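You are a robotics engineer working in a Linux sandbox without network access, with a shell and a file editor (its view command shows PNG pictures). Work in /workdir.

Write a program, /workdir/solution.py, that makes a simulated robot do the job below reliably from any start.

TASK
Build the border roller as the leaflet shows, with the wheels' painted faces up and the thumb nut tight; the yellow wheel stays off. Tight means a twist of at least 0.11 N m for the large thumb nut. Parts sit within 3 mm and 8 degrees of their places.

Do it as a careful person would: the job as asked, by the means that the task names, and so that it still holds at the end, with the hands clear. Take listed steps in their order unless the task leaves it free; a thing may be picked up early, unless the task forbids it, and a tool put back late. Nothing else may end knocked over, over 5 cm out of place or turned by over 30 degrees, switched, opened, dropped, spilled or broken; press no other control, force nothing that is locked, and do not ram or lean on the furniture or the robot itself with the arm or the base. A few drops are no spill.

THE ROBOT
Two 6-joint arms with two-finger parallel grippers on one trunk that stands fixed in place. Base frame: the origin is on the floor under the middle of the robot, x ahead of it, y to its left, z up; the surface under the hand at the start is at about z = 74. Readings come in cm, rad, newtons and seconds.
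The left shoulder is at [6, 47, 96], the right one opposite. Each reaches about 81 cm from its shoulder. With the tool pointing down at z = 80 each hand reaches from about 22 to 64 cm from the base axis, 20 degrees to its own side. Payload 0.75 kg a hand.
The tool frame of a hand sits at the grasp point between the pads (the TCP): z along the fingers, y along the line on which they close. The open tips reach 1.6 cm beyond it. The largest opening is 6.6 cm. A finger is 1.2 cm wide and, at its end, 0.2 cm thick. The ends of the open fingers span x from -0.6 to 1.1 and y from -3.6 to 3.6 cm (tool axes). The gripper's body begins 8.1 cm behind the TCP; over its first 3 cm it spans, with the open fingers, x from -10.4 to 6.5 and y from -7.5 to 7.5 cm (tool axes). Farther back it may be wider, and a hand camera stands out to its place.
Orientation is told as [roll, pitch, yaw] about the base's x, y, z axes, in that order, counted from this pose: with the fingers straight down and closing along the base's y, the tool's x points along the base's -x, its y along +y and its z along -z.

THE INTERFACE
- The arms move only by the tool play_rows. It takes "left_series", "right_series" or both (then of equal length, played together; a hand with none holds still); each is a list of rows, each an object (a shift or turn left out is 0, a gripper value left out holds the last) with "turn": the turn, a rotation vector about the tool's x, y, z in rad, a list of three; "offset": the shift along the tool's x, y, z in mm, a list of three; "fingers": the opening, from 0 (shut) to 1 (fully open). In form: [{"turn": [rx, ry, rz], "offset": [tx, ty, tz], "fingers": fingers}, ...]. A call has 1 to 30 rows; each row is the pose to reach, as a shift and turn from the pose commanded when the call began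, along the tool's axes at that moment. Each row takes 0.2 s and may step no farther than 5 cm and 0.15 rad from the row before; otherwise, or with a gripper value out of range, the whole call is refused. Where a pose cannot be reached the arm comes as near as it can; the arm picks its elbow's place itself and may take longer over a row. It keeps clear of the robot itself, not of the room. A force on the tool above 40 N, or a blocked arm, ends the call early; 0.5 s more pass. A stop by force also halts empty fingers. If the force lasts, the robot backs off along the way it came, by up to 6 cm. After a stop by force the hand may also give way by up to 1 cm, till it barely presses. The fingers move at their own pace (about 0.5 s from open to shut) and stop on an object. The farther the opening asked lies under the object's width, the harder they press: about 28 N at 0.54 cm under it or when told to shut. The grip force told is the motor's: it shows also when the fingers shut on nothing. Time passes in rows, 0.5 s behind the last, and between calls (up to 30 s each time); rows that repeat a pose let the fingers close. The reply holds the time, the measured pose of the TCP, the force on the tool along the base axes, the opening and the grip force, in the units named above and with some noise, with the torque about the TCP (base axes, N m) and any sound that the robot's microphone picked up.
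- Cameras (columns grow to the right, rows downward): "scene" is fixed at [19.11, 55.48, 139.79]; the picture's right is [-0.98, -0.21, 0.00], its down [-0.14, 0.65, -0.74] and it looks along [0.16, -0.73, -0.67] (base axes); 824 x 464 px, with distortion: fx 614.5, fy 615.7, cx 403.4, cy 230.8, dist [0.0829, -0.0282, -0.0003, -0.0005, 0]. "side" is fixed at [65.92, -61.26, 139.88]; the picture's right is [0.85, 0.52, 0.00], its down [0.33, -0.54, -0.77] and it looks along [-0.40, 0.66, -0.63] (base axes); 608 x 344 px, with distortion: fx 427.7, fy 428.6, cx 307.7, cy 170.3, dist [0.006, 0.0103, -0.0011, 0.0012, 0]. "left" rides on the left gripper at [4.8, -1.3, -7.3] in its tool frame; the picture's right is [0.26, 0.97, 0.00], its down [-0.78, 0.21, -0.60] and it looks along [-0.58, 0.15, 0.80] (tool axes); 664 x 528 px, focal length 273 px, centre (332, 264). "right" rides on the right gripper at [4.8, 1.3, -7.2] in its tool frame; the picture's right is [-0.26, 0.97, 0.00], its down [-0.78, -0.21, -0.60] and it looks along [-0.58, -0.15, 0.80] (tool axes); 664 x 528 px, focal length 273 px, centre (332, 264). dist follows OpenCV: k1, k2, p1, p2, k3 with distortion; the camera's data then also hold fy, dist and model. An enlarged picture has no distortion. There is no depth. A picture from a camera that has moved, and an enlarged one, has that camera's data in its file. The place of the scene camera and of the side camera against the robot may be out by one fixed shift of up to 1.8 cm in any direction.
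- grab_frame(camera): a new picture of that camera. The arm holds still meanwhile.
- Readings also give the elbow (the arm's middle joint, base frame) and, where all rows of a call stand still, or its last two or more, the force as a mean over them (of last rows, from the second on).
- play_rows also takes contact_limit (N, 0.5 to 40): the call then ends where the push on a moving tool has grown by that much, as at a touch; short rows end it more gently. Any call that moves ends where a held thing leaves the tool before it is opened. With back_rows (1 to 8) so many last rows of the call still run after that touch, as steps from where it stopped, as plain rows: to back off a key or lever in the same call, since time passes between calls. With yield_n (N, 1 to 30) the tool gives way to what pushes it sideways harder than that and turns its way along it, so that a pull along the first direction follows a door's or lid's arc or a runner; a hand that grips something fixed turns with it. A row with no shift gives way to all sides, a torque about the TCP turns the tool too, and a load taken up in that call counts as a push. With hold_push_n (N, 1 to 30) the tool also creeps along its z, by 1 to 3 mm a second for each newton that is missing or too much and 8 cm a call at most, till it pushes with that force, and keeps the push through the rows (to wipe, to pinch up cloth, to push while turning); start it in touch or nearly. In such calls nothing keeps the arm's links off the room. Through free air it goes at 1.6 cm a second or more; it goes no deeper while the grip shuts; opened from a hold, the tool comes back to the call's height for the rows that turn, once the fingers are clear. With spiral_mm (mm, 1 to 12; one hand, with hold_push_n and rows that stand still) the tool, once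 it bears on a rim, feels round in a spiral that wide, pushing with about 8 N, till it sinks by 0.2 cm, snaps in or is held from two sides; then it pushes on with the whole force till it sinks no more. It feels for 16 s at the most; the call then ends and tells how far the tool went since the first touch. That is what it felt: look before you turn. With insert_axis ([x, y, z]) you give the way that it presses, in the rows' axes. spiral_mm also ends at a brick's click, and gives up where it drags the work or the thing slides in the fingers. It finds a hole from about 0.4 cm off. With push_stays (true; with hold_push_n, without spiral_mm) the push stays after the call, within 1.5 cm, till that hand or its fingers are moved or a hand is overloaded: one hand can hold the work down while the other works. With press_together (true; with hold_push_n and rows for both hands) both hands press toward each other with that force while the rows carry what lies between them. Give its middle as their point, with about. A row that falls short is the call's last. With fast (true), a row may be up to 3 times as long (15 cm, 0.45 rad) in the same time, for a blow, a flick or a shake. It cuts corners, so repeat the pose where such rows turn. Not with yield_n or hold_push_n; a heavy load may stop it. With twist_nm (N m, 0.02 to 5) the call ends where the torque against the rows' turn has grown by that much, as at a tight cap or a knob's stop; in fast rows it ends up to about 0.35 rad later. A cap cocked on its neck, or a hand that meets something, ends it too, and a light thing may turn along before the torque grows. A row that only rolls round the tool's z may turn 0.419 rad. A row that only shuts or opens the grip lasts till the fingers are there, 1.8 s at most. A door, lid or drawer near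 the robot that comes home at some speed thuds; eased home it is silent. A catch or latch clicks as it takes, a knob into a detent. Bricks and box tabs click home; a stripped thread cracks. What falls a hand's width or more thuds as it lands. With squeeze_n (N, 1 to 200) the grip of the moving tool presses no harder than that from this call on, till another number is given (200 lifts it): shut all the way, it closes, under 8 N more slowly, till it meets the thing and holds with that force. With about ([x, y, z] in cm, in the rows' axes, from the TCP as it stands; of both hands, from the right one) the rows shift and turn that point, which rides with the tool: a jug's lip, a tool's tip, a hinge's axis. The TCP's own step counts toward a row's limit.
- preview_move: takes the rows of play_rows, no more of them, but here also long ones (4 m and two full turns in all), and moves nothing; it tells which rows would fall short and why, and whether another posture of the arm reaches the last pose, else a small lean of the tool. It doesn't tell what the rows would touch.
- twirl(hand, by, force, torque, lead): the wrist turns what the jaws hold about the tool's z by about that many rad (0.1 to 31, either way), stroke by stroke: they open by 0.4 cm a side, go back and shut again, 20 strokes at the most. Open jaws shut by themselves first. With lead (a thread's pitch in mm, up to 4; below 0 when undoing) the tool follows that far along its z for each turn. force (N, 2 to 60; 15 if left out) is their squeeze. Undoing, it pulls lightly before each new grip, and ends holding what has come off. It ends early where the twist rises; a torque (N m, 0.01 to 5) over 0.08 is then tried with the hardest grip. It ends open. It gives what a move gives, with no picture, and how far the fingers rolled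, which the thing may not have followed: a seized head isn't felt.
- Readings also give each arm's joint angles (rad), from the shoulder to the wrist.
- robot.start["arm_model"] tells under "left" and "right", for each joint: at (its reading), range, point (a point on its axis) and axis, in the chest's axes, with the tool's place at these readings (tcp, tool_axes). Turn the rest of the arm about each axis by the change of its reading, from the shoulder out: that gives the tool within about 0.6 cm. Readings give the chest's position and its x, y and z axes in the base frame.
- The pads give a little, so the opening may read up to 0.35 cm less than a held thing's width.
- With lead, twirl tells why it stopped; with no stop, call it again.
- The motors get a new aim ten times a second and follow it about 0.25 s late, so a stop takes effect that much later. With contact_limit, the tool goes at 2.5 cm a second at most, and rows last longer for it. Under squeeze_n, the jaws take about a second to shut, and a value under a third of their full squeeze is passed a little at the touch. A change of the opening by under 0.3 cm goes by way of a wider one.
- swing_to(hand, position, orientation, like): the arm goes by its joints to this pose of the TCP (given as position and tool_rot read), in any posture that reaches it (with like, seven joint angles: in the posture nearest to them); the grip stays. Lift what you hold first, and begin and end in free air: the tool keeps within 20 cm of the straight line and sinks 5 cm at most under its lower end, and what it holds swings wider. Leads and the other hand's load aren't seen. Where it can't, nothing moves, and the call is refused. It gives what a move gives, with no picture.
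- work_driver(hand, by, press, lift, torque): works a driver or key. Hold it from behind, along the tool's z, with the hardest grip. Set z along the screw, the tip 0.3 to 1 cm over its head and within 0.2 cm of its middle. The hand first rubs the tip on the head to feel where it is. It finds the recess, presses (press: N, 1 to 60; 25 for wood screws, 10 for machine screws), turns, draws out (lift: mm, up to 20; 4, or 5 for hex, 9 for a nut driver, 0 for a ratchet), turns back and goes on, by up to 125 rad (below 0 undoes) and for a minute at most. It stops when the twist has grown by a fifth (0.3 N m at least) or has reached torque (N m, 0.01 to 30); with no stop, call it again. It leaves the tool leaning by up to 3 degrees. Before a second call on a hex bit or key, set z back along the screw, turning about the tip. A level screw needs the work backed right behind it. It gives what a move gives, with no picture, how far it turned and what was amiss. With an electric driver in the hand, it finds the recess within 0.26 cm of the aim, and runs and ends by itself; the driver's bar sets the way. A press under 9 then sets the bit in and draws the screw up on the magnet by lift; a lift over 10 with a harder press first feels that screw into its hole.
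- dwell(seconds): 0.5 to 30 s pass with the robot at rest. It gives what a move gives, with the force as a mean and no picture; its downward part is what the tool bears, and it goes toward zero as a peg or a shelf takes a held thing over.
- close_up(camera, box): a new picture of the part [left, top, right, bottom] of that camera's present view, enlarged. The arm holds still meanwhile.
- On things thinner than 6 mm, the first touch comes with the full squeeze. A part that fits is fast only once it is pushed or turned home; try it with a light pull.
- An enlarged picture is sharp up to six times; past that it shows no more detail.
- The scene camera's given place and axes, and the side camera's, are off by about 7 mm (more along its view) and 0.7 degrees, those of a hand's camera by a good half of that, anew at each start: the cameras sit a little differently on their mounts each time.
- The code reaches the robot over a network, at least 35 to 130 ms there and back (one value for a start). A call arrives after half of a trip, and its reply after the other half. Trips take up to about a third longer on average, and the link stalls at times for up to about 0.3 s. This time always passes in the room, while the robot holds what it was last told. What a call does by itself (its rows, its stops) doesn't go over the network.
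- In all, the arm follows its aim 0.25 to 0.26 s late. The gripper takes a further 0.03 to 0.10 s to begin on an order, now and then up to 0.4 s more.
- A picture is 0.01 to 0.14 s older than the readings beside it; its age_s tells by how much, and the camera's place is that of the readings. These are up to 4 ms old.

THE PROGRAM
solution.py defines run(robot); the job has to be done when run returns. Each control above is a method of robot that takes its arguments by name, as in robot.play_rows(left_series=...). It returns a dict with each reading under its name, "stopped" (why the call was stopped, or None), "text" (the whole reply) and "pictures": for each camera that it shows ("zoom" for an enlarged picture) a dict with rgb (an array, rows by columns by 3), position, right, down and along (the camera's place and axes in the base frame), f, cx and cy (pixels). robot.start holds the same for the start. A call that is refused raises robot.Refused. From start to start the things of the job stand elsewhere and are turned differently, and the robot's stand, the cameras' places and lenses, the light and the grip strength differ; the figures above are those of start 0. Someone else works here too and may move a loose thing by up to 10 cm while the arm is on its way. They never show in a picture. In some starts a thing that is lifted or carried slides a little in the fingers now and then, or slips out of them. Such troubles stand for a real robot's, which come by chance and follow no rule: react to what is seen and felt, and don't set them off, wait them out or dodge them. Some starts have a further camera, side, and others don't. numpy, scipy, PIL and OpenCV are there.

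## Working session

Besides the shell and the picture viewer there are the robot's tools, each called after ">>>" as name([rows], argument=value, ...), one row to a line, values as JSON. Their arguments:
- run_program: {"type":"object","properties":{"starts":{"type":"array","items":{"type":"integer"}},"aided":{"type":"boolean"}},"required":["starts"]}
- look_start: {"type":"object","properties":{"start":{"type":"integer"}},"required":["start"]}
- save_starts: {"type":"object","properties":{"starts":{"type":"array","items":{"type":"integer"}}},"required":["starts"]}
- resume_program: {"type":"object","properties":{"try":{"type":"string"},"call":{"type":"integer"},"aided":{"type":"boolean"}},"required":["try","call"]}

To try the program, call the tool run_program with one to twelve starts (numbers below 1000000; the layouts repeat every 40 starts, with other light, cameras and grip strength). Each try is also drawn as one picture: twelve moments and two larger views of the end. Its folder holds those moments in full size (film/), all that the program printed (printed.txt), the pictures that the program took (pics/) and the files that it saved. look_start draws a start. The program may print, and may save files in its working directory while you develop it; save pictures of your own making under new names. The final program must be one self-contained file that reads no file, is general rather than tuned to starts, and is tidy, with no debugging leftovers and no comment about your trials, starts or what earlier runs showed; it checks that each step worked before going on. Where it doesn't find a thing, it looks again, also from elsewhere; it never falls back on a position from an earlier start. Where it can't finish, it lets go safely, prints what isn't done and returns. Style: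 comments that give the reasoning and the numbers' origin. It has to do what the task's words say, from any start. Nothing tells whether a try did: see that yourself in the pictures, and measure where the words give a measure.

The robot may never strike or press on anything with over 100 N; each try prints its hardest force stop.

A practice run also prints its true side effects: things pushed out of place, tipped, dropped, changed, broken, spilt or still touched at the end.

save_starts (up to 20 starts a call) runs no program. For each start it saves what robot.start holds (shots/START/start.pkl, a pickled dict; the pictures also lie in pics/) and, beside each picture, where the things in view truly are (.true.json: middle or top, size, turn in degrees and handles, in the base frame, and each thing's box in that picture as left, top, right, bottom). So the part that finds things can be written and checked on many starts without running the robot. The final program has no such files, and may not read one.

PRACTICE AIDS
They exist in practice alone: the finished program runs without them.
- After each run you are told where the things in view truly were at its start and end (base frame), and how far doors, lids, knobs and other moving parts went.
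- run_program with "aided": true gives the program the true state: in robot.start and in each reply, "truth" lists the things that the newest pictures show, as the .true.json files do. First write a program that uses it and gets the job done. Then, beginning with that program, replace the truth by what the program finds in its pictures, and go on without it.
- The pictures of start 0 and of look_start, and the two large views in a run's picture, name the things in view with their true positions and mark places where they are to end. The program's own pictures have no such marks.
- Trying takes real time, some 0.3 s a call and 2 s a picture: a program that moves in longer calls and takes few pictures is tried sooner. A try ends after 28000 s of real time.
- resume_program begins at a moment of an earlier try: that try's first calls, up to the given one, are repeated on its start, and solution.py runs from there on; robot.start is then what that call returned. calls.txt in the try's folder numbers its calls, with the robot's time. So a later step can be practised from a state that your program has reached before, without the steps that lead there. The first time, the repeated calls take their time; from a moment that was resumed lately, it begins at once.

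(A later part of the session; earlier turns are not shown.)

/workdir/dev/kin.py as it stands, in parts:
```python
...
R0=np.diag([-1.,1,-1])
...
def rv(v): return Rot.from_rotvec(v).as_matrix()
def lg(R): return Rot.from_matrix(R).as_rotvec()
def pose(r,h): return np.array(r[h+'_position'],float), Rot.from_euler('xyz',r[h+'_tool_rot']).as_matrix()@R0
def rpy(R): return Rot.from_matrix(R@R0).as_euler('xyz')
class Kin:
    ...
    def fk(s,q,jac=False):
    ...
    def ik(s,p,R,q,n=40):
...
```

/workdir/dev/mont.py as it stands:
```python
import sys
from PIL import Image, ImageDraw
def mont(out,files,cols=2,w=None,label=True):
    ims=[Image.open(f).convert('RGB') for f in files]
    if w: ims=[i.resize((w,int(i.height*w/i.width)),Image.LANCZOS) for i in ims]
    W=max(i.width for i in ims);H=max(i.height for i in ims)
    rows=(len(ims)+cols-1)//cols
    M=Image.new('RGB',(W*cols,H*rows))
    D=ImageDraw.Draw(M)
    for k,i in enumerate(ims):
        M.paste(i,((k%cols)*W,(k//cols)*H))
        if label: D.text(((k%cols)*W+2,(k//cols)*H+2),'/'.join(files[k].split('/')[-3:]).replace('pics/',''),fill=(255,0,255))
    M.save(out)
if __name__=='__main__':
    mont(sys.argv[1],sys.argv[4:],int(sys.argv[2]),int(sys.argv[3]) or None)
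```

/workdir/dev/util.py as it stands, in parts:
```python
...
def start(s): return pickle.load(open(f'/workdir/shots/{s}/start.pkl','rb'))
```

```bash
cd /workdir; head -n 85 runs/006_start1/printed.txt | cut -c1-130
```

```text
left
[  0   0 -50] move [0. 0. 0.] err [-0.6 -0.9 -2.6] eq [  2.7  11.5 -11.9  14.4] t4.7
[0 0 0] move [-0.1  0.1 -0.5] err [-0.7 -0.8 -3.1] eq [  2.5  11.6 -10.4  12.8] t5.6
[0 0 0] move [-0.1  0.1  0.1] err [-0.7 -0.7 -3. ] eq [  2.4  11.2 -10.1  12.9] t6.4
[ 0.   0.  -0.5] move [ 0.   0.  -1.1] err [-0.7 -0.7 -3.6] eq [ 2.4 11.7 -8.9 11.2] t7.2
[ 0.   0.  -0.5] move [-0.1  0.1 -1.1] err [-0.8 -0.6 -4.2] eq [ 2.3 11.9 -7.3  9.4] t8.1
[ 0.   0.  -0.5] move [-0.1  0.  -0.3] err [-0.9 -0.6 -4. ] eq [ 2.2 11.2 -6.6  9.5] t8.9
[ 0.   0.  -0.5] move [-0.  -0.3 -0.4] err [-1.  -0.9 -3.9] eq [ 2.7 10.9 -6.6  9.6] t9.8
[ 0.   0.  -0.5] move [-0.1  0.1 -0.4] err [-1.  -0.8 -3.8] eq [ 2.6 10.6 -6.3  9.7] t10.6
[ 0.   0.  -0.5] move [ 0.1  0.1 -1.5] err [-0.9 -0.7 -4.8] eq [ 2.5 13.5 -8.1 10.6] t11.5
[ 0.   0.  -0.5] move [-0.2  0.3 -1. ] err [-1.2 -0.4 -5.3] eq [ 1.9 12.9 -5.2  8.4] t12.4
[ 0.   0.  -0.5] move [-0.1  0.  -0.3] err [-1.3 -0.4 -5.1] eq [ 1.9 12.1 -4.6  8.5] t13.2
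[ 0.   0.  -0.5] move [-0.1  0.  -0.2] err [-1.5 -0.4 -4.8] eq [ 1.8 12.1 -5.6 10.5] t14.0
[ 0.   0.  -0.5] move [-0.3  0.  -1.7] err [-1.8 -0.4 -6. ] eq [ 1.8 12.  -1.2  6.3] t14.9
[ 0.   0.  -0.5] move [ 0.2  0.  -0.4] err [-1.5 -0.3 -5.9] eq [ 1.7 12.8 -3.2  7.4] t15.7
[ 0.   0.  -0.5] move [-0.3  0.  -0.2] err [-1.8 -0.3 -5.6] eq [ 1.6 11.4 -1.6  7.2] t16.6
[0.  0.5 0. ] move [-0.1  0.1 -0.2] err [-1.9 -0.7 -5.8] eq [ 2.4 11.3 -0.7  6.4] t17.4
[0.  0.5 0. ] move [-0.2 -0.  -1. ] err [-2.1 -1.2 -6.8] eq [ 3.8 12.1  1.3  4.7] t18.3
[0.  0.5 0. ] move [-0.1  0.7 -0.8] err [-2.2 -1.  -7.6] eq [ 1.9 12.5  3.2  2.3] t19.2
[0.  0.5 0. ] move [-0.2  0.9 -0.1] err [-2.3 -0.7 -7.7] eq [ 1.2 12.7  3.2  3.1] t20.0
[0.  0.5 0. ] move [ 0.   0.1 -0.1] err [-2.3 -1.  -7.8] eq [ 1.9 12.9  3.3  2.9] t20.9
[0.  0.5 0. ] move [-0.1  0.1 -0.1] err [-2.4 -1.4 -7.9] eq [ 2.7 12.7  3.9  2.4] t21.7
[0.  0.5 0. ] move [-0.1  1.4 -0.1] err [-2.5 -0.5 -8. ] eq [ 0.9 12.3  4.9  1.7] t22.5
[0.  0.5 0. ] move [-0.1  0.  -0.2] err [-2.6 -1.  -8.2] eq [ 1.8 13.6  3.4  4.1] t23.4
[0.  0.5 0. ] move [ 0.   0.1 -0.1] err [-2.6 -1.3 -8.3] eq [ 2.5 13.7  3.4  3.8] t24.2
[0.  0.5 0. ] move [ 0.   0.9 -0.1] err [-2.6 -0.9 -8.4] eq [ 1.7 14.   3.3  3.7] t25.1
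[0.  0.5 0. ] move [ 0.1  0.2 -0.2] err [-2.5 -1.2 -8.6] eq [ 2.3 14.5  3.   3.5] t25.9
[0.  0.5 0. ] move [-0.2  0.7 -0.3] err [-2.7 -1.  -8.9] eq [ 1.9 14.   5.   2. ] t26.8
[ 0.  -0.5  0. ] move [-0.1  0.1 -0.1] err [-2.7 -0.4 -9. ] eq [ 0.8 13.8  5.6  1.6] t27.6
[ 0.  -0.5  0. ] move [0.1 0.1 0. ] err [-2.7  0.2 -9. ] eq [-0.3 14.2  5.   1.9] t28.4
[ 0.  -0.5  0. ] move [ 0.1  0.1 -0.1] err [-2.6  0.7 -9.1] eq [-1.3 14.6  4.5  1.9] t29.2
[ 0.  -0.5  0. ] move [ 0.3 -0.   0.4] err [-2.3  1.2 -8.7] eq [-2.2 13.8  4.6  0.6] t30.1
[ 0.  -0.5  0. ] move [ 0.1 -0.3  0. ] err [-2.2  1.4 -8.7] eq [-2.6 14.2  3.8  0.9] t30.9
[ 0.  -0.5  0. ] move [ 0.1 -0.4  0.1] err [-2.1  1.5 -8.6] eq [-2.7 14.5  3.   1.5] t31.8
[ 0.  -0.5  0. ] move [-0.1 -0.6 -0.1] err [-2.2  1.4 -8.7] eq [-2.6 14.3  3.7  1. ] t32.6
[ 0.  -0.5  0. ] move [-0.9 -0.7 -1. ] err [-3.1  1.2 -9.7] eq [-2.1 14.6  6.6  1.8] t33.5
[ 0.  -0.5  0. ] move [-0.2 -0.1 -0.2] err [-3.3  1.5 -9.9] eq [-2.9 15.   6.6  2.4] t34.3
[ 0.  -0.5  0. ] move [-0.1 -0.1 -0.2] err [ -3.3   2.  -10.1] eq [-3.7 14.8  7.6  1.6] t35.1
[ 0.  -0.5  0. ] move [ 0.  -1.1 -0.1] err [ -3.3   1.3 -10.2] eq [-2.5 14.9  7.8  1.3] t36.0
[ 0.  -0.5  0. ] move [-0.1 -1.  -0.1] err [ -3.5   0.8 -10.3] eq [-1.6 14.5  8.8  0.6] t36.8
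[ 0.  -0.5  0. ] move [-0.  -0.1  0. ] err [ -3.5   1.2 -10.3] eq [-2.3 14.4  9.   0.6] t37.6
[ 0.  -0.5  0. ] move [ 0.1 -0.1 -0.1] err [ -3.4   1.6 -10.4] eq [-3.  14.8  8.7  0.5] t38.5
[ 0.  -0.5  0. ] move [-0.  -0.1  0. ] err [ -3.4   2.  -10.4] eq [-3.7 14.7  8.8  0.5] t39.3
[ 0.  -0.5  0. ] move [ 0.2 -0.7 -0.1] err [ -3.2   1.7 -10.5] eq [-3.3 15.6  7.5  0.9] t40.2
[-20   0   0] move [-20.5  -0.2 -14.5] err [ -3.8   1.5 -25. ] eq [-3.  50.7 -3.3  3.6] t41.0
[0 0 0] move [-0.8 -0.1  0.2] err [ -4.6   1.4 -24.8] eq [-2.7 48.2  0.5  3.3] t41.9
[0 0 0] move [-0.1 -0.1  0.1] err [ -4.7   1.3 -24.7] eq [-2.6 47.1  2.2  1.7] t42.7
[20  0  0] move [19.4 -0.3 17.4] err [-5.2  1.1 -7.3] eq [ -2.   -2.2  29.  -10.8] t43.5
[0 0 0] move [ 0.8 -0.1 -0.1] err [-4.4  1.  -7.4] eq [-1.8  1.3 22.9 -8.2] t44.4
[0 0 0] move [ 0.1 -0.1  0.1] err [-4.3  0.9 -7.3] eq [-1.7  1.5 22.2 -7.7] t45.2
[ 0 20  0] move [ 1.2 18.   0.1] err [-3.2 -1.2 -7.2] eq [ 1.8  6.9 12.1 -1.9] t46.7
[0 0 0] move [0.1 0.3 0. ] err [-3.1 -0.8 -7.2] eq [ 1.2  7.4 11.1 -1.5] t47.5
[  0 -20   0] move [  0.7 -16.5   0. ] err [-2.4  2.6 -7.2] eq [-5.  10.2  6.   0.8] t48.9
[0 0 0] move [ 0.1 -0.1  0. ] err [-2.4  2.6 -7.2] eq [-4.8 10.5  5.5  1. ] t49.8
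[ 0  0 50] move [-3.3 -0.5 28.9] err [ -5.7   2.1 -28.3] eq [-4.  37.4 28.5 -8.9] t51.4
[0 0 0] move [ 0.6 -0.1  1.6] err [ -5.1   2.  -26.7] eq [-3.9 36.4 24.8 -7.3] t52.3
[  0   0 -50] move [  4.1  -0.6 -27. ] err [-1.   1.5 -3.7] eq [-3.5  9.  -3.8  6.7] t54.9
[0 0 0] move [-0.1 -0.1 -0.3] err [-1.1  1.4 -4. ] eq [-3.4  8.9 -2.6  5.7] t55.8
right
[  0   0 -50] move [0. 0. 0.] err [-0.6  1.  -2. ] eq [ 2.6  4.9 -2.   4.2] t4.7
[0 0 0] move [-0.1 -0.  -0.5] err [-0.8  1.  -2.5] eq [2.6 4.7 0.  2.3] t5.6
[0 0 0] move [-0.2 -0.3 -0.3] err [-1.   0.7 -2.8] eq [2.  3.8 2.6 0.6] t6.4
[ 0  0 -2] move [ 0.2  0.1 -2.3] err [-0.8  0.8 -3.1] eq [2.2 5.  1.5 0.5] t7.2
[ 0  0 -2] move [ 0.   0.  -1.6] err [-0.8  0.8 -2.7] eq [2.2 4.7 0.6 1.7] t8.1
[ 0  0 -2] move [-0.3 -0.  -3.6] err [-1.1  0.7 -4.3] eq [ 2.1  9.1 -2.   4.8] t8.9
[ 0  0 -2] move [-0.4  0.  -2.3] err [-1.4  0.8 -4.6] eq [ 2.1  6.3  4.3 -0.5] t9.8
[ 0  0 -2] move [-0.3 -0.2 -2.3] err [-1.7  0.6 -4.9] eq [ 1.8  5.5  6.7 -2.2] t10.6
[ 0  0 -2] move [-0.4 -0.1 -1.7] err [-2.1  0.5 -4.6] eq [ 1.7  3.6  9.2 -2.8] t11.5
[ 0  0 -2] move [-0.4  0.  -1.7] err [-2.5  0.6 -4.3] eq [ 1.8  1.9 11.2 -3.1] t12.4
[ 0  0 -2] move [-0.1 -0.1 -0.7] err [-2.6  0.5 -3. ] eq [1.6 2.2 6.3 3.5] t13.2
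[ 0  0 -2] move [ 0.5 -0.  -2.6] err [-2.1  0.5 -3.6] eq [1.6 3.2 6.5 0.3] t14.0
[ 0  0 -2] move [ 0.3 -0.1 -0.8] err [-1.8  0.4 -2.4] eq [1.4 2.5 3.7 2.8] t14.9
[ 0  0 -2] move [-0.5 -0.1 -3.9] err [-2.2  0.2 -4.3] eq [ 1.1  8.2 -0.2  8. ] t15.7
[ 0  0 -2] move [ 0.9  0.  -1. ] err [-1.3  0.3 -3.3] eq [ 1.2  6.9 -1.3  5.4] t16.6
[0.5 0.  0. ] move [-0.1 -0.1 -0.3] err [-1.9  0.2 -3.6] eq [1.1 4.9 3.3 2.7] t17.4
[0.5 0.  0. ] move [-0.2  0.  -1.4] err [-2.6  0.2 -5. ] eq [1.2 5.9 6.5 1.7] t18.3
[0.5 0.  0. ] move [ 0.   0.  -0.1] err [-3.1  0.2 -5.1] eq [ 1.2  3.9 10.4 -0.3] t19.2
[0.5 0.  0. ] move [ 0.3  0.  -1.5] err [-3.3  0.3 -6.6] eq [ 1.2  6.2 11.4 -1.5] t20.0
[0.5 0.  0. ] move [ 0.2 -0.   0.1] err [-3.6  0.2 -6.5] eq [ 1.1  4.9 13.4 -2.3] t20.9
[0.5 0.  0. ] move [1.3 0.1 0. ] err [-2.8  0.3 -6.5] eq [ 1.3  6.7 10.1 -2.7] t21.7
[0.5 0.  0. ] move [ 0.2 -0.   0. ] err [-3.   0.3 -6.5] eq [ 1.2  5.5 12.2 -3.7] t22.5
[0.5 0.  0. ] move [0.1 0.  0.1] err [-3.4  0.3 -6.4] eq [ 1.3  3.9 14.9 -4.7] t23.4
[0.5 0.  0. ] move [-0.1 -0.1 -1.1] err [-4.   0.2 -7.5] eq [ 1.1  4.3 17.9 -6.2] t24.2
[0.5 0.  0. ] move [1.1 0.1 0.7] err [-3.4  0.3 -6.8] eq [ 1.2  5.9 12.5 -2.4] t25.1
[0.5 0.  0. ] move [0.1 0.  0.1] err [-3.8  0.3 -6.7] eq [ 1.2  4.2 15.2 -3.4] t25.9
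```

```bash
cd /workdir; cat > dev/arm0.py <<'E'
import pickle,time
np.set_printoptions(precision=2,suppress=True,linewidth=200)
def orient(yaw,lean=0.): return rv([0,0,yaw])@rv([0,-lean,0])@R0
def camR(p): return Rot.from_matrix(np.array([p['right'],p['down'],p['along']]).T).as_matrix()
class Arm:
    def __init__(s,robot,h,dq=np.zeros(6),ct=np.zeros(3),cr=np.zeros(3)):
        s.robot=robot;s.h=h;s.K=Kin(robot.start,h);s.dq=np.radians(dq);s.ct=np.array(ct)/10;s.cr=np.radians(cr)
        s.q=np.array(robot.start[h+'_joint angles'])[J];s.read(robot.start)
        p,R=pose(robot.start,h);c=robot.start['pictures'][h]
        s.mp=R.T@(c['position']-p);s.mR=R.T@camR(c);s.shots=[]
        s.qc=s.q.copy();s.sync()
    def sync(s):
        p,R=s.K.fk(s.q-[0,.02,.01,0,0,0])
        s.read(s.robot.swing_to(hand=s.h,position=p.tolist(),orientation=rpy(R).tolist()));s.qc=s.K.ik(p,R,s.q)[0]
    def read(s,r):
        s.r=r;s.q=s.K.ik(*pose(r,s.h),np.array(r[s.h+'_joint angles'])[J])[0];s.width=r[s.h+'_grip_width']
        s.p,s.R=s.K.fk(s.q+s.dq)
    def radial(s,p): return np.arctan2(p[1]-s.K.pt[1][1],p[0]-s.K.pt[1][0])
    def solve(s,p,R):
        best=None
        for q7 in(s.q[5],0,2,-2):
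            q0=np.array([1,.5,1.2,0,1.3,q7]);q,e=s.K.ik(p,R,q0)
            if e<.01 and abs(q[3])<1.5: return q-s.dq
        raise RuntimeError(f'no reach {p}')
    def rows(s,qs,fingers=None):
        pc,Rc=s.K.fk(s.qc);out=[]
        for q in qs:
            p,R=s.K.fk(q);row={'offset':(Rc.T@(p-pc)*10).tolist(),'turn':lg(Rc.T@R).tolist()}
            if fingers is not None: row['fingers']=fingers
            out.append(row)
        return out
    def play(s,qs,fingers=None,**kw):
        for i in range(0,len(qs),18):
            r=s.robot.play_rows(**{s.h+'_series':s.rows(qs[i:i+18],fingers)},**kw);s.qc=np.array(qs[i:i+18][-1]);s.read(r)
            if r['stopped']: print('STOP',r['stopped'])
    def travel(s,p,R,fingers=None):
        q=s.solve(p,R)-[0,.022,.012,0,0,0];d=q-s.qc
        n=int(max(np.linalg.norm(p-s.p)/3.5,np.abs(d).max()/.11,np.linalg.norm(lg(R@s.R.T))/.11))+1
        s.play([s.qc+d*i/n for i in range(1,n+1)]+[q],fingers)
    def step(s,p,R,speed=1.5,fingers=None,**kw):
        pc,Rc=s.K.fk(s.qc);d=p-s.p;w=lg(R@s.R.T)*.7
        n=int(max(np.linalg.norm(d)/speed,np.linalg.norm(w)/.1))+1;qs=[];q=s.qc
        for i in range(1,n+1):
            q=s.K.ik(pc+d*i/n,rv(w*i/n)@Rc,q)[0];qs.append(q)
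        s.play(qs,fingers,**kw)
    def descend(s,p,R,hs,log=True):
        for h in hs:
            if s.p[2]<p[2]+h-.1 and h!=hs[-1]: continue
            s.step(p+[0,0,h],R)
            if log: print('  h',h,'err mm',(s.p-p-[0,0,h])*10,'deg',lg(s.R@R.T)*57.3,s.r[s.h+'_ft_force'])
    def grip(s,f,**kw): s.play([s.qc]*2,f,**kw)
    def cam(s):
        return s.p+s.R@(s.mp+s.ct),s.R@s.mR@rv(s.cr)
    def shot(s,tag,X=None,rad=3):
        if X is None: p=s.robot.grab_frame(camera=s.h)['pictures'][s.h]
        else:
            c,R=s.cam();d=(X-c)@R;u=332+272.7*d[0]/d[2];v=264+272.7*d[1]/d[2];w=272.7*rad/d[2]
            p=s.robot.close_up(camera=s.h,box=[int(max(0,u-w*1.25)),int(max(0,v-w)),int(min(664,u+w*1.25)),int(min(528,v+w))])['pictures']['zoom']
        p=dict(p,tag=tag,h=s.h,width=s.width,q=s.q.copy());s.shots.append(p);return p
E
cat > dev/exp4.py <<'E'
def run(robot):
    L=Arm(robot,'left',[1.33,0.07,0.05,-3.08,-1.22,2.11],[1.28,2.81,9.09],[-0.53,0.3,0.14])
    Rr=Arm(robot,'right',[0.06,-0.21,0.32,-1.93,1.67,-0.12],[-3.5,-4.35,-3.02],[0.3,-0.02,-0.04])
    p=np.array([28,-22,100.]);Rr.travel(p,orient(Rr.radial(p)))
    tip=np.array([38.7,-1.1,84.3])
    try:
      for name,X,hh,op in [('spacer',[38.2,7.0],.8,.55),('wheel',[27.8,8.5],1.6,1),('nut',[31.3,17.8],1.4,.62)]:
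        X=np.array(X+[74.]);R=orient(L.radial(X))
        G=X+[0,0,1.6+.15]
        L.travel(np.r_[X[:2],93],R,op)
        if name=='spacer':
            L.shot('fing');L.shot('fingz',L.p+L.R@[0,0,1.6],3)
        L.descend(G,R,[8,4]);L.shot(name+'_hover',X+[0,0,hh],3.5)
        L.descend(G,R,[1.5,.6,.2,0]);L.shot(name+'_low',X+[0,0,hh],3.2 if name=='wheel' else 2)
        L.grip(0);print(name,L.width,L.r['left_grasp_force'],L.p-G)
        L.shot(name+'_grip',X+[0,0,hh],3.2 if name=='wheel' else 2)
        o=L.R.T@(X+[0,0,hh]-L.p)
        L.step(G+[0,0,7],R);L.shot(name+'_held',L.p+L.R@o,3.2 if name=='wheel' else 2)
        L.travel(np.r_[X[:2],91],R)
        R2=orient(L.radial(tip))
        for k,off in enumerate([0,-4.8] if name!='nut' else [0,-3]):
            P=tip+R2@[off,0,0]+[0,0,5.5 if off==0 else 3.5]
            L.travel(P+[0,0,2.5],R2);L.descend(P,R2,[1,0],False)
            L.shot(name+'_pin%d'%k);L.shot(name+'_pinz%d'%k,tip,2.2)
        L.step(L.p+[0,0,7],R2)
        L.travel(np.r_[X[:2],93],R);L.descend(G,R,[8,4,1.5,.6,.2,0],False);L.grip(op);L.step(G+[0,0,18],R)
      L.grip(0);L.shot('shut',L.p+L.R@[0,0,1.6],2);L.grip(1);L.shot('open');L.shot('openz',L.p+L.R@[0,0,1.6],4)
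      for c in('scene','side'):
        p=robot.start['pictures'][c];d=(L.p+[0,0,6]-p['position'])@camR(p);u,v=p['cx']+p['f']*d[0]/d[2],p['cy']+p['f']*d[1]/d[2];w=p['f']*12/d[2]
        robot.close_up(camera=c,box=[int(max(0,u-w)),int(max(0,v-w)),int(u+w),int(v+w)])
    finally:
        pickle.dump(L.shots,open('shots.pkl','wb'))
E
cat dev/kin.py dev/arm0.py dev/exp4.py > solution.py
```

```text
(no output)
```

>>> run_program(starts=[22], aided=true)

```text
start 22: the program crashed; ended at 24 s after 24 calls; force stops 0; side effects: roller spacer2 is still touched; picture: runs/007_start22/film.png
truly, at the start (base frame, cm): roller handle middle [31.5, -4.5, 79.1], turned -155.0 degrees; black spacer middle [20.8, 12.8, 74.4], turned 71.0 degrees; blue wave wheel middle [48.0, -1.3, 74.8], turned -34.0 degrees; black spacer middle [45.0, 18.4, 74.4], turned 16.0 degrees; green tree wheel middle [27.7, -16.2, 74.8], turned -46.0 degrees; black spacer middle [38.2, 7.0, 74.4], turned -110.0 degrees; red hill wheel middle [27.8, 8.5, 74.8], turned 33.0 degrees; large thumb nut middle [31.3, 17.8, 74.7], turned -45.0 degrees; green globe segment middle [38.8, -35.3, 79.9], turned -90.0 degrees; purple globe segment middle [47.0, -35.3, 79.9], turned -90.0 degrees; red globe segment middle [30.6, -35.3, 79.9], turned -90.0 degrees; drying board middle [34.7, -35.0, 74.9], turned -90.0 degrees; yellow road wheel middle [45.7, -12.0, 74.8], turned -129.0 degrees; blue globe segment middle [22.4, -35.3, 79.9], turned -90.0 degrees; globe pillar middle [38.2, -45.5, 84.0], turned -180.0 degrees; leaflet middle [64.8, -5.7, 87.3], turned -93.0 degrees
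truly, at the end (base frame, cm): roller handle middle [31.5, -4.5, 79.1], turned -155.0 degrees; black spacer middle [20.8, 12.8, 74.4], turned 71.0 degrees; blue wave wheel middle [48.0, -1.3, 74.8], turned -34.0 degrees; black spacer middle [45.0, 18.4, 74.4], turned 16.0 degrees; green tree wheel middle [27.7, -16.2, 74.8], turned -46.0 degrees; black spacer middle [38.7, -1.3, 89.5], turned -117.0 degrees; red hill wheel middle [27.8, 8.5, 74.8], turned 33.0 degrees; large thumb nut middle [31.3, 17.8, 74.7], turned -45.0 degrees; yellow road wheel middle [45.7, -12.0, 74.8], turned -129.0 degrees; red globe segment middle [30.6, -35.3, 79.9], turned -90.0 degrees; blue globe segment middle [22.4, -35.3, 79.9], turned -90.0 degrees; green globe segment middle [38.8, -35.3, 79.9], turned -90.0 degrees; leaflet middle [64.8, -5.7, 87.3], turned -93.0 degrees; drying board middle [34.7, -35.0, 74.9], turned -90.0 degrees; purple globe segment middle [47.0, -35.3, 79.9], turned -90.0 degrees; globe pillar middle [38.2, -45.5, 84.0], turned -180.0 degrees
  h 8 err mm [ 0.95 -1.96  5.32] deg [-1.04 -0.74 -0.63] [1.7, -3.0, 4.1]
  h 4 err mm [-0.72 -0.89 -1.73] deg [-0.59 -0.1  -0.88] [-2.2, 1.3, 3.9]
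  h 1.5 err mm [-1.53  1.4  -2.  ] deg [ 0.16  0.61 -0.67] [-4.3, 5.8, 4.0]
  h 0.6 err mm [ 0.03  1.4  -1.14] deg [ 0.44  0.37 -0.02] [-2.1, 3.8, 3.9]
  h 0.2 err mm [ 1.8  -1.13  1.94] deg [-0.24 -0.27  0.04] [-1.0, 2.2, 4.1]
  h 0 err mm [ 1.66 -1.15  1.34] deg [-0.33 -0.33  0.02] [2.2, -1.7, 4.2]
spacer 1.78 33.3 [ 0.11 -0.08  0.07]
Traceback (most recent call last):
  File "solution.py", line 118, in run
    L.travel(P+[0,0,2.5],R2);L.descend(P,R2,[1,0],False)
    ~~~~~~~~^^^^^^^^^^^^^^^^
  File "solution.py", line 73, in travel
    q=s.solve(p,R)-[0,.022,.012,0,0,0];d=q-s.qc
      ~~~~~~~^^^^^
  File "solution.py", line 60, in solve
    raise RuntimeError(f'no reach {p}')
RuntimeError: no reach [41.4  -5.07 90.3 ]
```

```bash
cd /workdir; ls runs/007_start22/pics/*.png | xargs -n1 basename | tr '\n' ' '; python3 dev/mont.py dev/m.png 4 480 $(ls runs/007_start22/pics/*_zoom.png | head -20)
```

```text
000_left.png 000_right.png 000_scene.png 000_side.png 006_left.png 007_zoom.png 010_zoom.png 016_zoom.png 018_zoom.png 021_zoom.png 027_left.png 028_zoom.png 
```

View /workdir/dev/m.png

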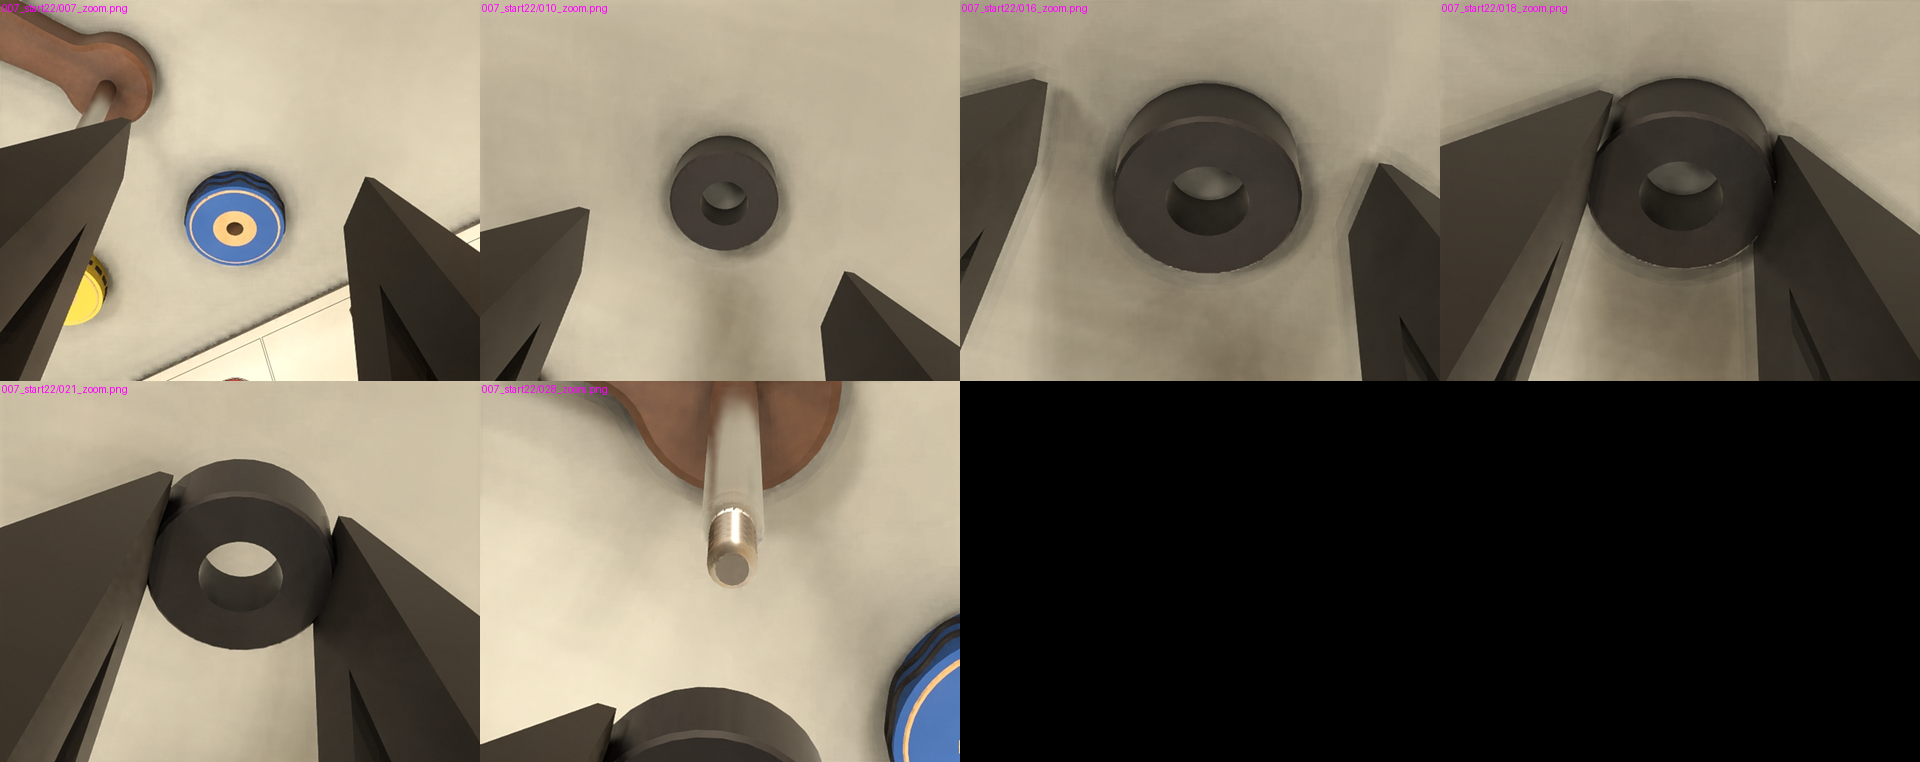

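```bash
cd /workdir; sed -i 's/R2=orient(L.radial(tip))/R2=orient(L.radial(tip)-2.0)/' dev/exp4.py; cat dev/kin.py dev/arm0.py dev/exp4.py > solution.py
```

```text
(no output)
```

>>> run_program(starts=[22], aided=true)

```text
start 22: the program ran to its end; ended at 135 s after 120 calls; force stops 0; side effects: none; picture: runs/008_start22/film.png
truly, at the start (base frame, cm): roller handle middle [31.5, -4.5, 79.1], turned -155.0 degrees; black spacer middle [20.8, 12.8, 74.4], turned 71.0 degrees; blue wave wheel middle [48.0, -1.3, 74.8], turned -34.0 degrees; black spacer middle [45.0, 18.4, 74.4], turned 16.0 degrees; green tree wheel middle [27.7, -16.2, 74.8], turned -46.0 degrees; black spacer middle [38.2, 7.0, 74.4], turned -110.0 degrees; red hill wheel middle [27.8, 8.5, 74.8], turned 33.0 degrees; large thumb nut middle [31.3, 17.8, 74.7], turned -45.0 degrees; green globe segment middle [38.8, -35.3, 79.9], turned -90.0 degrees; purple globe segment middle [47.0, -35.3, 79.9], turned -90.0 degrees; red globe segment middle [30.6, -35.3, 79.9], turned -90.0 degrees; drying board middle [34.7, -35.0, 74.9], turned -90.0 degrees; yellow road wheel middle [45.7, -12.0, 74.8], turned -129.0 degrees; blue globe segment middle [22.4, -35.3, 79.9], turned -90.0 degrees; globe pillar middle [38.2, -45.5, 84.0], turned -180.0 degrees; leaflet middle [64.8, -5.7, 87.3], turned -93.0 degrees
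truly, at the end (base frame, cm): roller handle middle [31.5, -4.5, 79.1], turned -155.0 degrees; black spacer middle [20.8, 12.8, 74.4], turned 71.0 degrees; blue wave wheel middle [48.0, -1.3, 74.8], turned -34.0 degrees; black spacer middle [45.0, 18.4, 74.4], turned 16.0 degrees; green tree wheel middle [27.7, -16.2, 74.8], turned -46.0 degrees; black spacer middle [38.5, 6.2, 74.4], turned -128.0 degrees; red hill wheel middle [27.8, 8.3, 74.8], turned 33.0 degrees; large thumb nut middle [31.4, 17.4, 74.7], turned -45.0 degrees; red globe segment middle [30.6, -35.3, 79.9], turned -90.0 degrees; blue globe segment middle [22.4, -35.3, 79.9], turned -90.0 degrees; green globe segment middle [38.8, -35.3, 79.9], turned -90.0 degrees; drying board middle [34.7, -35.0, 74.9], turned -90.0 degrees; model hut middle [38.8, 42.8, 75.3], turned 180.0 degrees; purple globe segment middle [47.0, -35.3, 79.9], turned -90.0 degrees; yellow road wheel middle [45.7, -12.0, 74.8], turned -129.0 degrees; globe pillar middle [38.2, -45.5, 84.0], turned -180.0 degrees
  h 8 err mm [ 1.38 -1.74  5.8 ] deg [-0.81 -0.58 -0.6 ] [2.0, -2.8, 4.1]
  h 4 err mm [-0.73  0.53 -2.43] deg [ 0.03  0.08 -0.34] [0.2, -0.1, 4.7]
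  h 1.5 err mm [-0.05 -0.11 -0.11] deg [ 0.06  0.04 -0.4 ] [-0.3, 1.9, 4.0]
  h 0.6 err mm [-0.11 -0.13  0.98] deg [ 0.14  0.13 -0.43] [-1.5, 1.1, 3.6]
  h 0.2 err mm [-0.26 -1.66 -0.13] deg [-0.48  0.06 -0.08] [1.1, -1.2, 4.1]
  h 0 err mm [-0.39 -0.98 -0.12] deg [-0.58 -0.01  0.12] [1.7, -2.5, 4.2]
spacer 1.76 33.3 [ 0.07  0.02 -0.03]
  h 8 err mm [-1.04 -2.28 19.96] deg [-1.88 -0.67 -0.83] [2.5, -2.0, 4.5]
  h 4 err mm [-2.3   0.51 -2.31] deg [-0.5   0.27 -0.92] [-1.5, 1.5, 3.9]
  h 1.5 err mm [ 0.39  1.15 -0.51] deg [-0.19 -0.15 -0.36] [-1.3, 2.1, 4.5]
  h 0.6 err mm [-0.43  1.23 -1.04] deg [-0.13  0.07 -0.  ] [-5.8, 8.9, 4.3]
  h 0.2 err mm [-1.32  1.25 -0.16] deg [ 0.22  0.26 -0.11] [-5.4, 10.4, 3.2]
  h 0 err mm [ 0.04 -0.78  0.14] deg [ 0.18  0.23 -0.11] [-7.3, 10.9, 2.8]
wheel 5.08 33.1 [ 0.06 -0.15 -0.  ]
  h 8 err mm [ 0.78 -1.78 12.46] deg [-1.62 -0.86 -0.88] [1.8, -2.2, 6.7]
  h 4 err mm [-1.22 -0.02  1.53] deg [-0.93 -0.01 -0.71] [1.9, -2.2, 4.2]
  h 1.5 err mm [-1.06  0.62 -0.63] deg [-0.26  0.09 -0.15] [-0.3, 0.1, 3.9]
  h 0.6 err mm [-1.97  1.56 -1.45] deg [ 0.02  0.39 -0.07] [-3.1, 4.7, 4.7]
  h 0.2 err mm [-1.5   0.75 -1.37] deg [ 0.23  0.58 -0.08] [-7.2, 6.3, 5.3]
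  h 0 err mm [ 1.41 -0.78  0.54] deg [-0.06 -0.29  0.4 ] [-2.3, 3.1, 4.7]
nut 2.4 33.2 [ 0.14 -0.11 -0.04]
```

```bash
cd /workdir; python3 dev/mont.py dev/m.png 4 480 $(ls runs/008_start22/pics/*_zoom.png | tail -n +7)
```

```text
(no output)
```

View /workdir/dev/m.png

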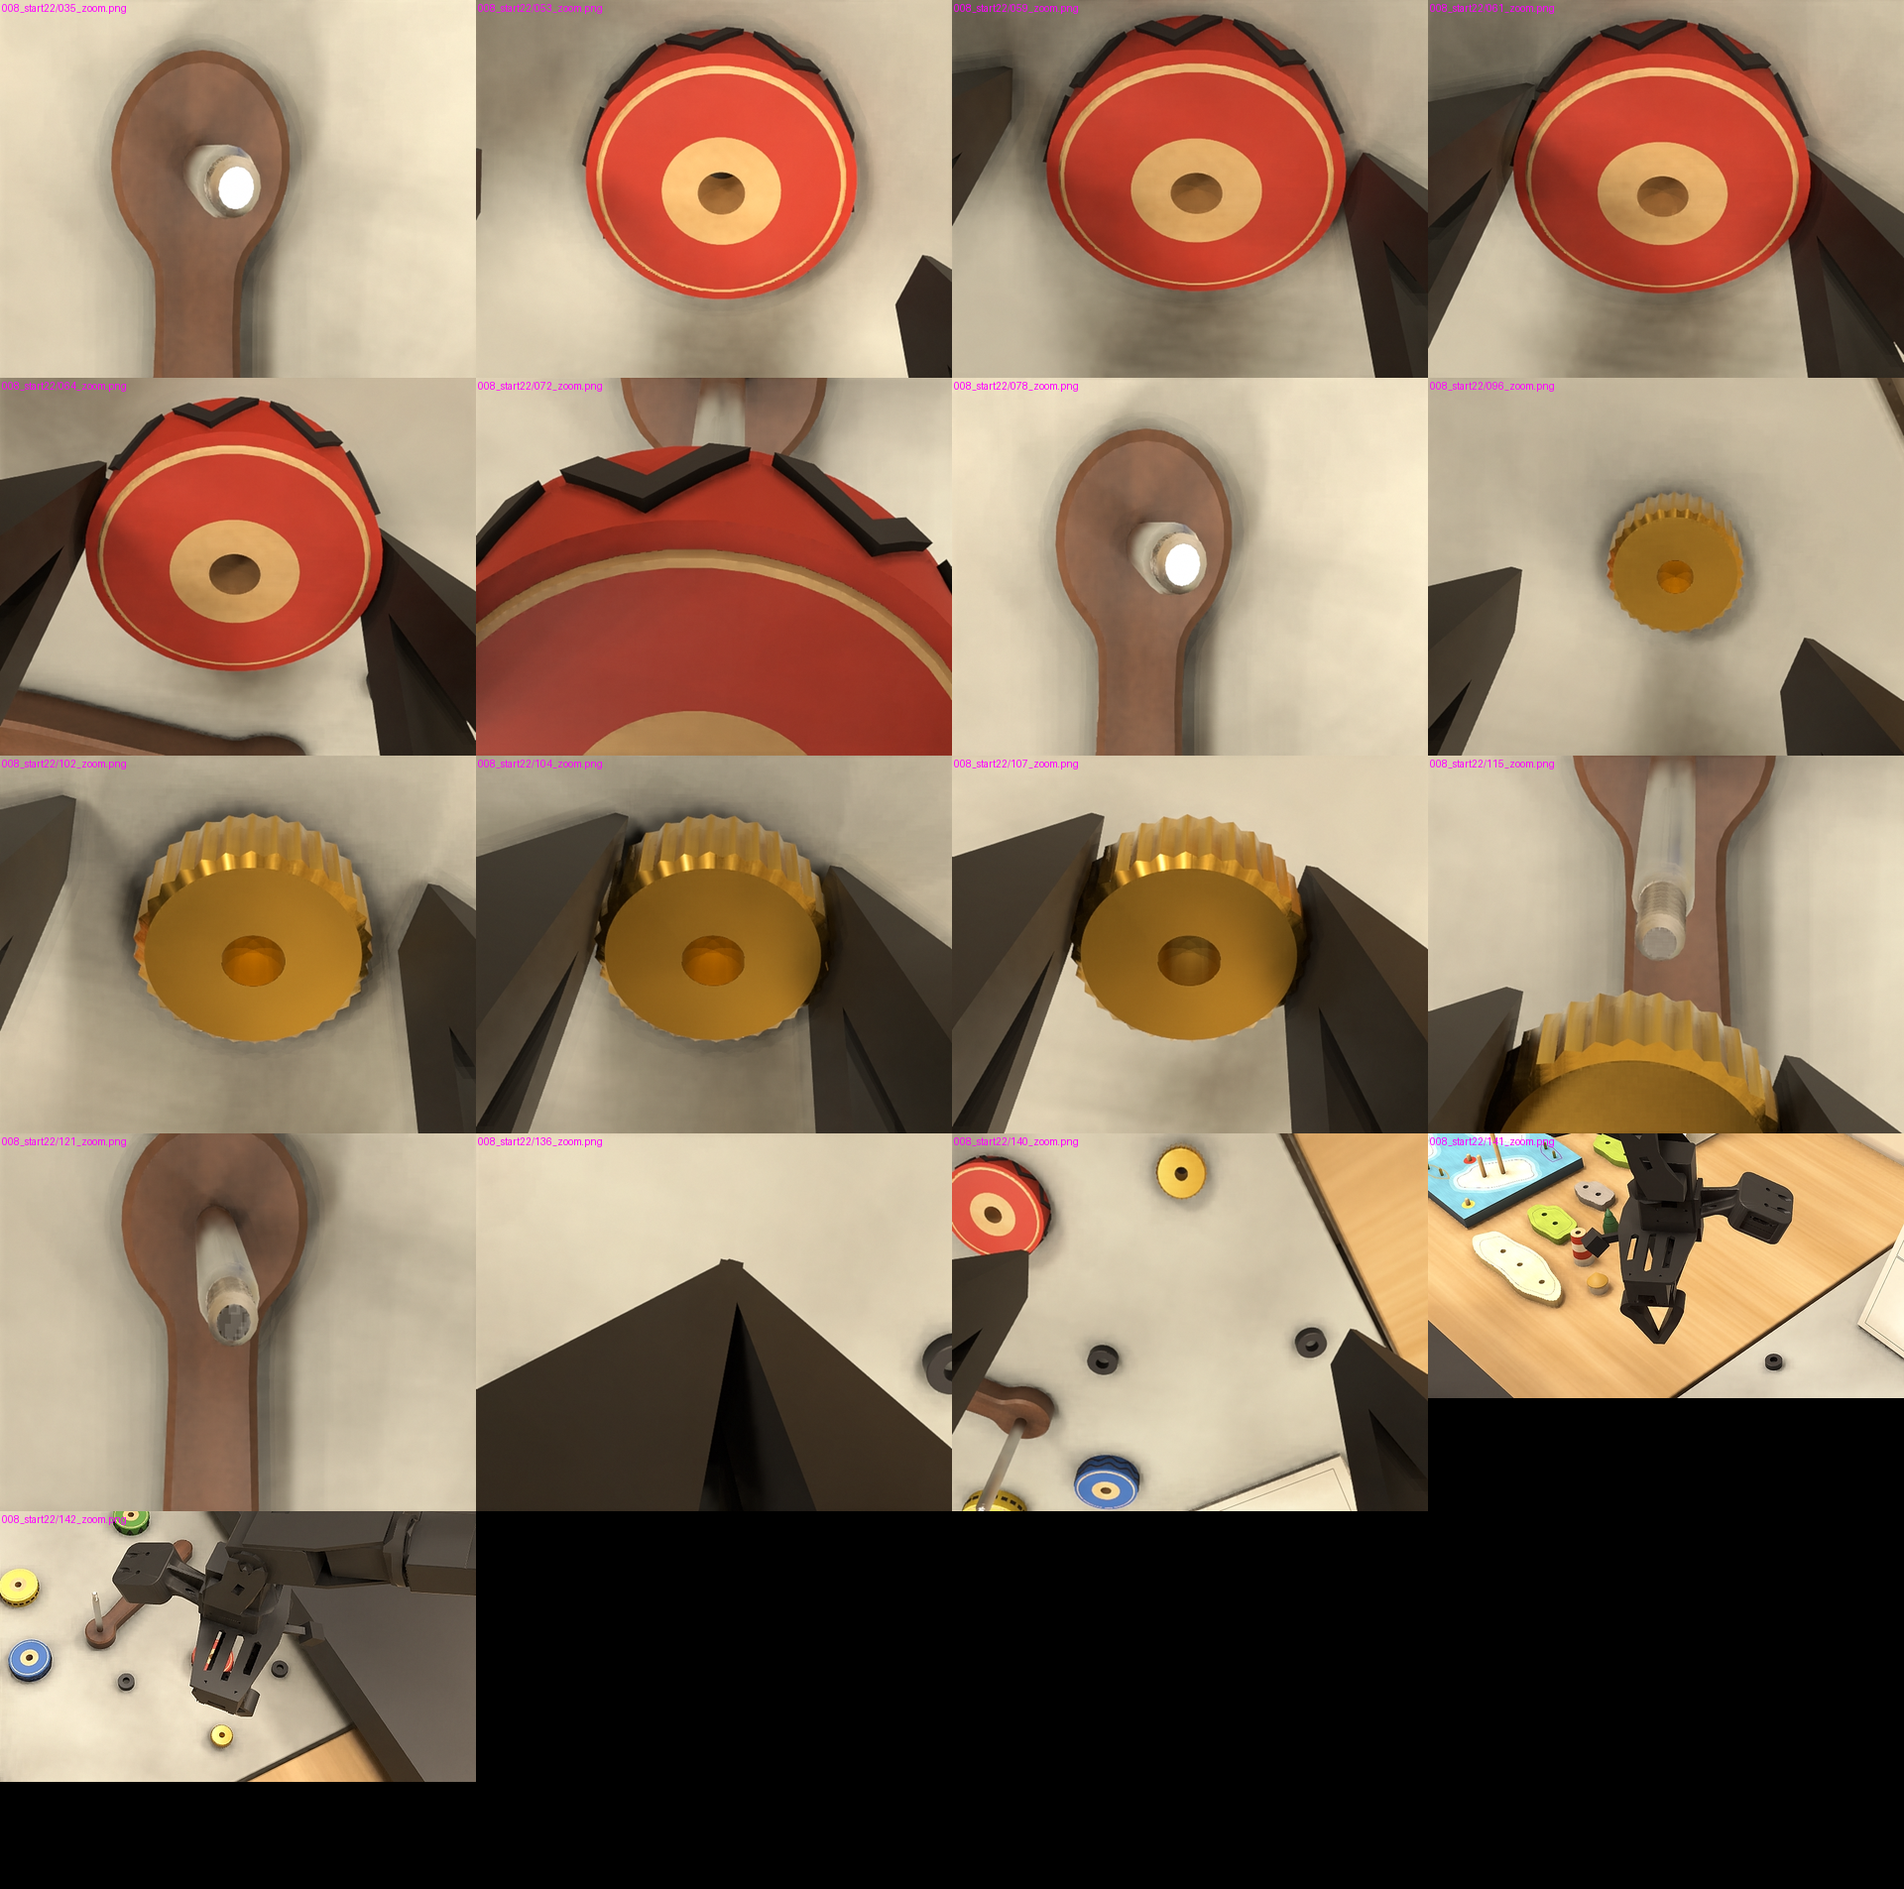

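```bash
cd /workdir; ls dev runs; cat > dev/rect.py <<'E'
import sys;sys.path.insert(0,'/workdir/dev')
from kin import *;from util import *
import cv2
from PIL import Image
np.set_printoptions(precision=3,suppress=True,linewidth=200)
S=pickle.load(open('/workdir/runs/008_start22/shots.pkl','rb'))
st=start(22);K=Kin(st,'left')
def camR(p): return Rot.from_matrix(np.array([p['right'],p['down'],p['along']]).T).as_matrix()
p,R=pose(st,'left');c=st['pictures']['left'];mp=R.T@(c['position']-p);mR=R.T@camR(c)
dq=np.radians([1.33,0.07,0.05,-3.08,-1.22,2.11]);ct=np.array([1.28,2.81,9.09])/10;cr=np.radians([-0.53,0.3,0.14])
def cam(s):
    Rt=camR(s)@mR.T;pt=s['position']-Rt@mp
    q=K.ik(pt,Rt,s['q'])[0];p,R=K.fk(q+dq)
    return p+R@(mp+ct),R@mR@rv(cr),p,R
def rect(s,X,half,n=500):
    c,R,_,_=cam(s);g=np.linspace(-half,half,n)
    P=np.stack(np.broadcast_arrays(X[0]+g[None],X[1]-g[:,None],X[2]),-1)
    d=(P-c)@R
    return cv2.remap(s['rgb'],(s['cx']+s['f']*d[...,0]/d[...,2]).astype('f4'),(s['cy']+s['f']*d[...,1]/d[...,2]).astype('f4'),cv2.INTER_LINEAR)
B={s['tag']:s for s in S}
if __name__=='__main__':
    print(mp,mR)
    for s in S: print(s['tag'],s['rgb'].shape,s['f'],s['cx'],s['cy'],s['width'],s['age_s'],cam(s)[2])
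    ims=[]
    for t,X,hf in [('spacer_low',[38.2,7,74.8],1.5),('wheel_low',[27.8,8.5,75.6],3),('nut_low',[31.3,17.8,75.4],1.5),('spacer_pinz1',[38.7,-1.1,84.3],1),('spacer_pinz0',[38.7,-1.1,84.3],1),('nut_pinz0',[38.7,-1.1,84.3],1),('nut_pinz1',[38.7,-1.1,84.3],1),('spacer_pinz1',[38.7,-1.1,75.8],2.5)]:
        im=rect(B[t],np.array(X),hf,481)
        st_=.5 if hf>1 else .1
        for k in np.arange(-6,6.01,st_):
            u=int(round(240+240*k/hf))
            if 0<=u<481: im[234:246,u]=(0,0,255);im[u,234:246]=(0,0,255)
        ims.append(im)
    Image.fromarray(np.vstack([np.hstack(ims[:4]),np.hstack(ims[4:])])).save('/workdir/dev/m.png')
E
python3 dev/rect.py
```

```text
dev:
arm0.py
exp2.py
exp3.py
exp4.py
fit1.py
kin.py
m.png
m_scene0.png
m_scene1.png
mont.py
pnp.pkl
pnp.py
util.py

runs:
003_start3
003_start6
003_start9
004_start0
005_start1
005_start20
005_start22
006_start1
007_start22
008_start22
[ 4.844 -1.316 -7.339] [[ 0.257 -0.776 -0.576]
 [ 0.966  0.205  0.155]
 [-0.002 -0.597  0.802]]
fing (528, 664, 3) 272.7 332.0 264.0 3.6 0.018 [38.141  7.048 93.806]
fingz (528, 664, 3) 832.4 364.0 335.7 3.6 0.039 [38.151  7.048 93.806]
spacer_hover (528, 664, 3) 905.7 360.2 461.6 3.6 0.038 [38.16   7.055 79.487]
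spacer_low (528, 664, 3) 1180.4 364.5 324.6 3.6 0.035 [38.166  6.898 75.722]
spacer_grip (528, 664, 3) 1180.4 386.1 324.6 1.76 0.027 [38.257  6.994 75.714]
spacer_held (528, 664, 3) 1180.4 386.1 324.6 1.76 0.022 [37.649  7.832 80.199]
spacer_pin0 (528, 664, 3) 272.7 332.0 264.0 1.76 0.037 [38.671 -1.279 90.019]
spacer_pinz0 (528, 664, 3) 1515.8 387.6 666.9 1.76 0.035 [38.673 -1.279 90.018]
spacer_pin1 (528, 664, 3) 272.7 332.0 264.0 1.76 0.033 [33.905 -1.924 87.807]
spacer_pinz1 (528, 664, 3) 993.1 231.9 954.0 1.76 0.043 [33.905 -1.923 87.807]
wheel_hover (528, 664, 3) 862.3 349.4 420.5 6.57 0.036 [27.587  8.554 79.493]
wheel_low (528, 664, 3) 685.7 355.9 264.0 6.57 0.04 [27.828  8.419 75.738]
wheel_grip (528, 664, 3) 676.1 355.5 270.2 5.08 0.042 [27.844  8.363 75.724]
wheel_held (528, 664, 3) 676.1 355.5 270.2 5.08 0.047 [27.54   8.98  80.731]
wheel_pin0 (528, 664, 3) 272.7 332.0 264.0 5.08 0.033 [38.683 -1.145 89.457]
wheel_pinz0 (528, 664, 3) 1469.4 369.7 619.6 5.08 0.033 [38.683 -1.145 89.457]
wheel_pin1 (528, 664, 3) 272.7 332.0 264.0 5.08 0.039 [33.883 -1.827 87.762]
wheel_pinz1 (528, 664, 3) 979.6 213.5 941.1 5.08 0.039 [33.885 -1.831 87.762]
nut_hover (528, 664, 3) 894.4 351.7 455.9 4.08 0.024 [31.196 17.779 79.888]
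nut_low (528, 664, 3) 1116.3 381.1 294.7 4.08 0.034 [31.459 17.716 75.784]
nut_grip (528, 664, 3) 1099.3 376.3 290.2 2.4 0.036 [31.463 17.682 75.698]
nut_held (528, 664, 3) 1099.3 376.3 290.2 2.4 0.018 [31.118 18.235 81.296]
nut_pin0 (528, 664, 3) 272.7 332.0 264.0 2.4 0.045 [38.529 -1.018 89.012]
nut_pinz0 (528, 664, 3) 1425.8 345.1 596.0 2.4 0.022 [38.529 -1.019 89.022]
nut_pin1 (528, 664, 3) 272.7 332.0 264.0 2.4 0.042 [35.612 -1.55  87.828]
nut_pinz1 (528, 664, 3) 1107.7 267.0 783.9 2.4 0.04 [35.612 -1.551 87.838]
shut (528, 664, 3) 1248.9 380.1 371.6 0.03 0.018 [31.415 18.123 92.378]
open (528, 664, 3) 272.7 332.0 264.0 6.61 0.022 [31.414 18.088 92.435]
openz (528, 664, 3) 626.1 356.1 319.1 6.61 0.042 [31.414 18.095 92.435]
```

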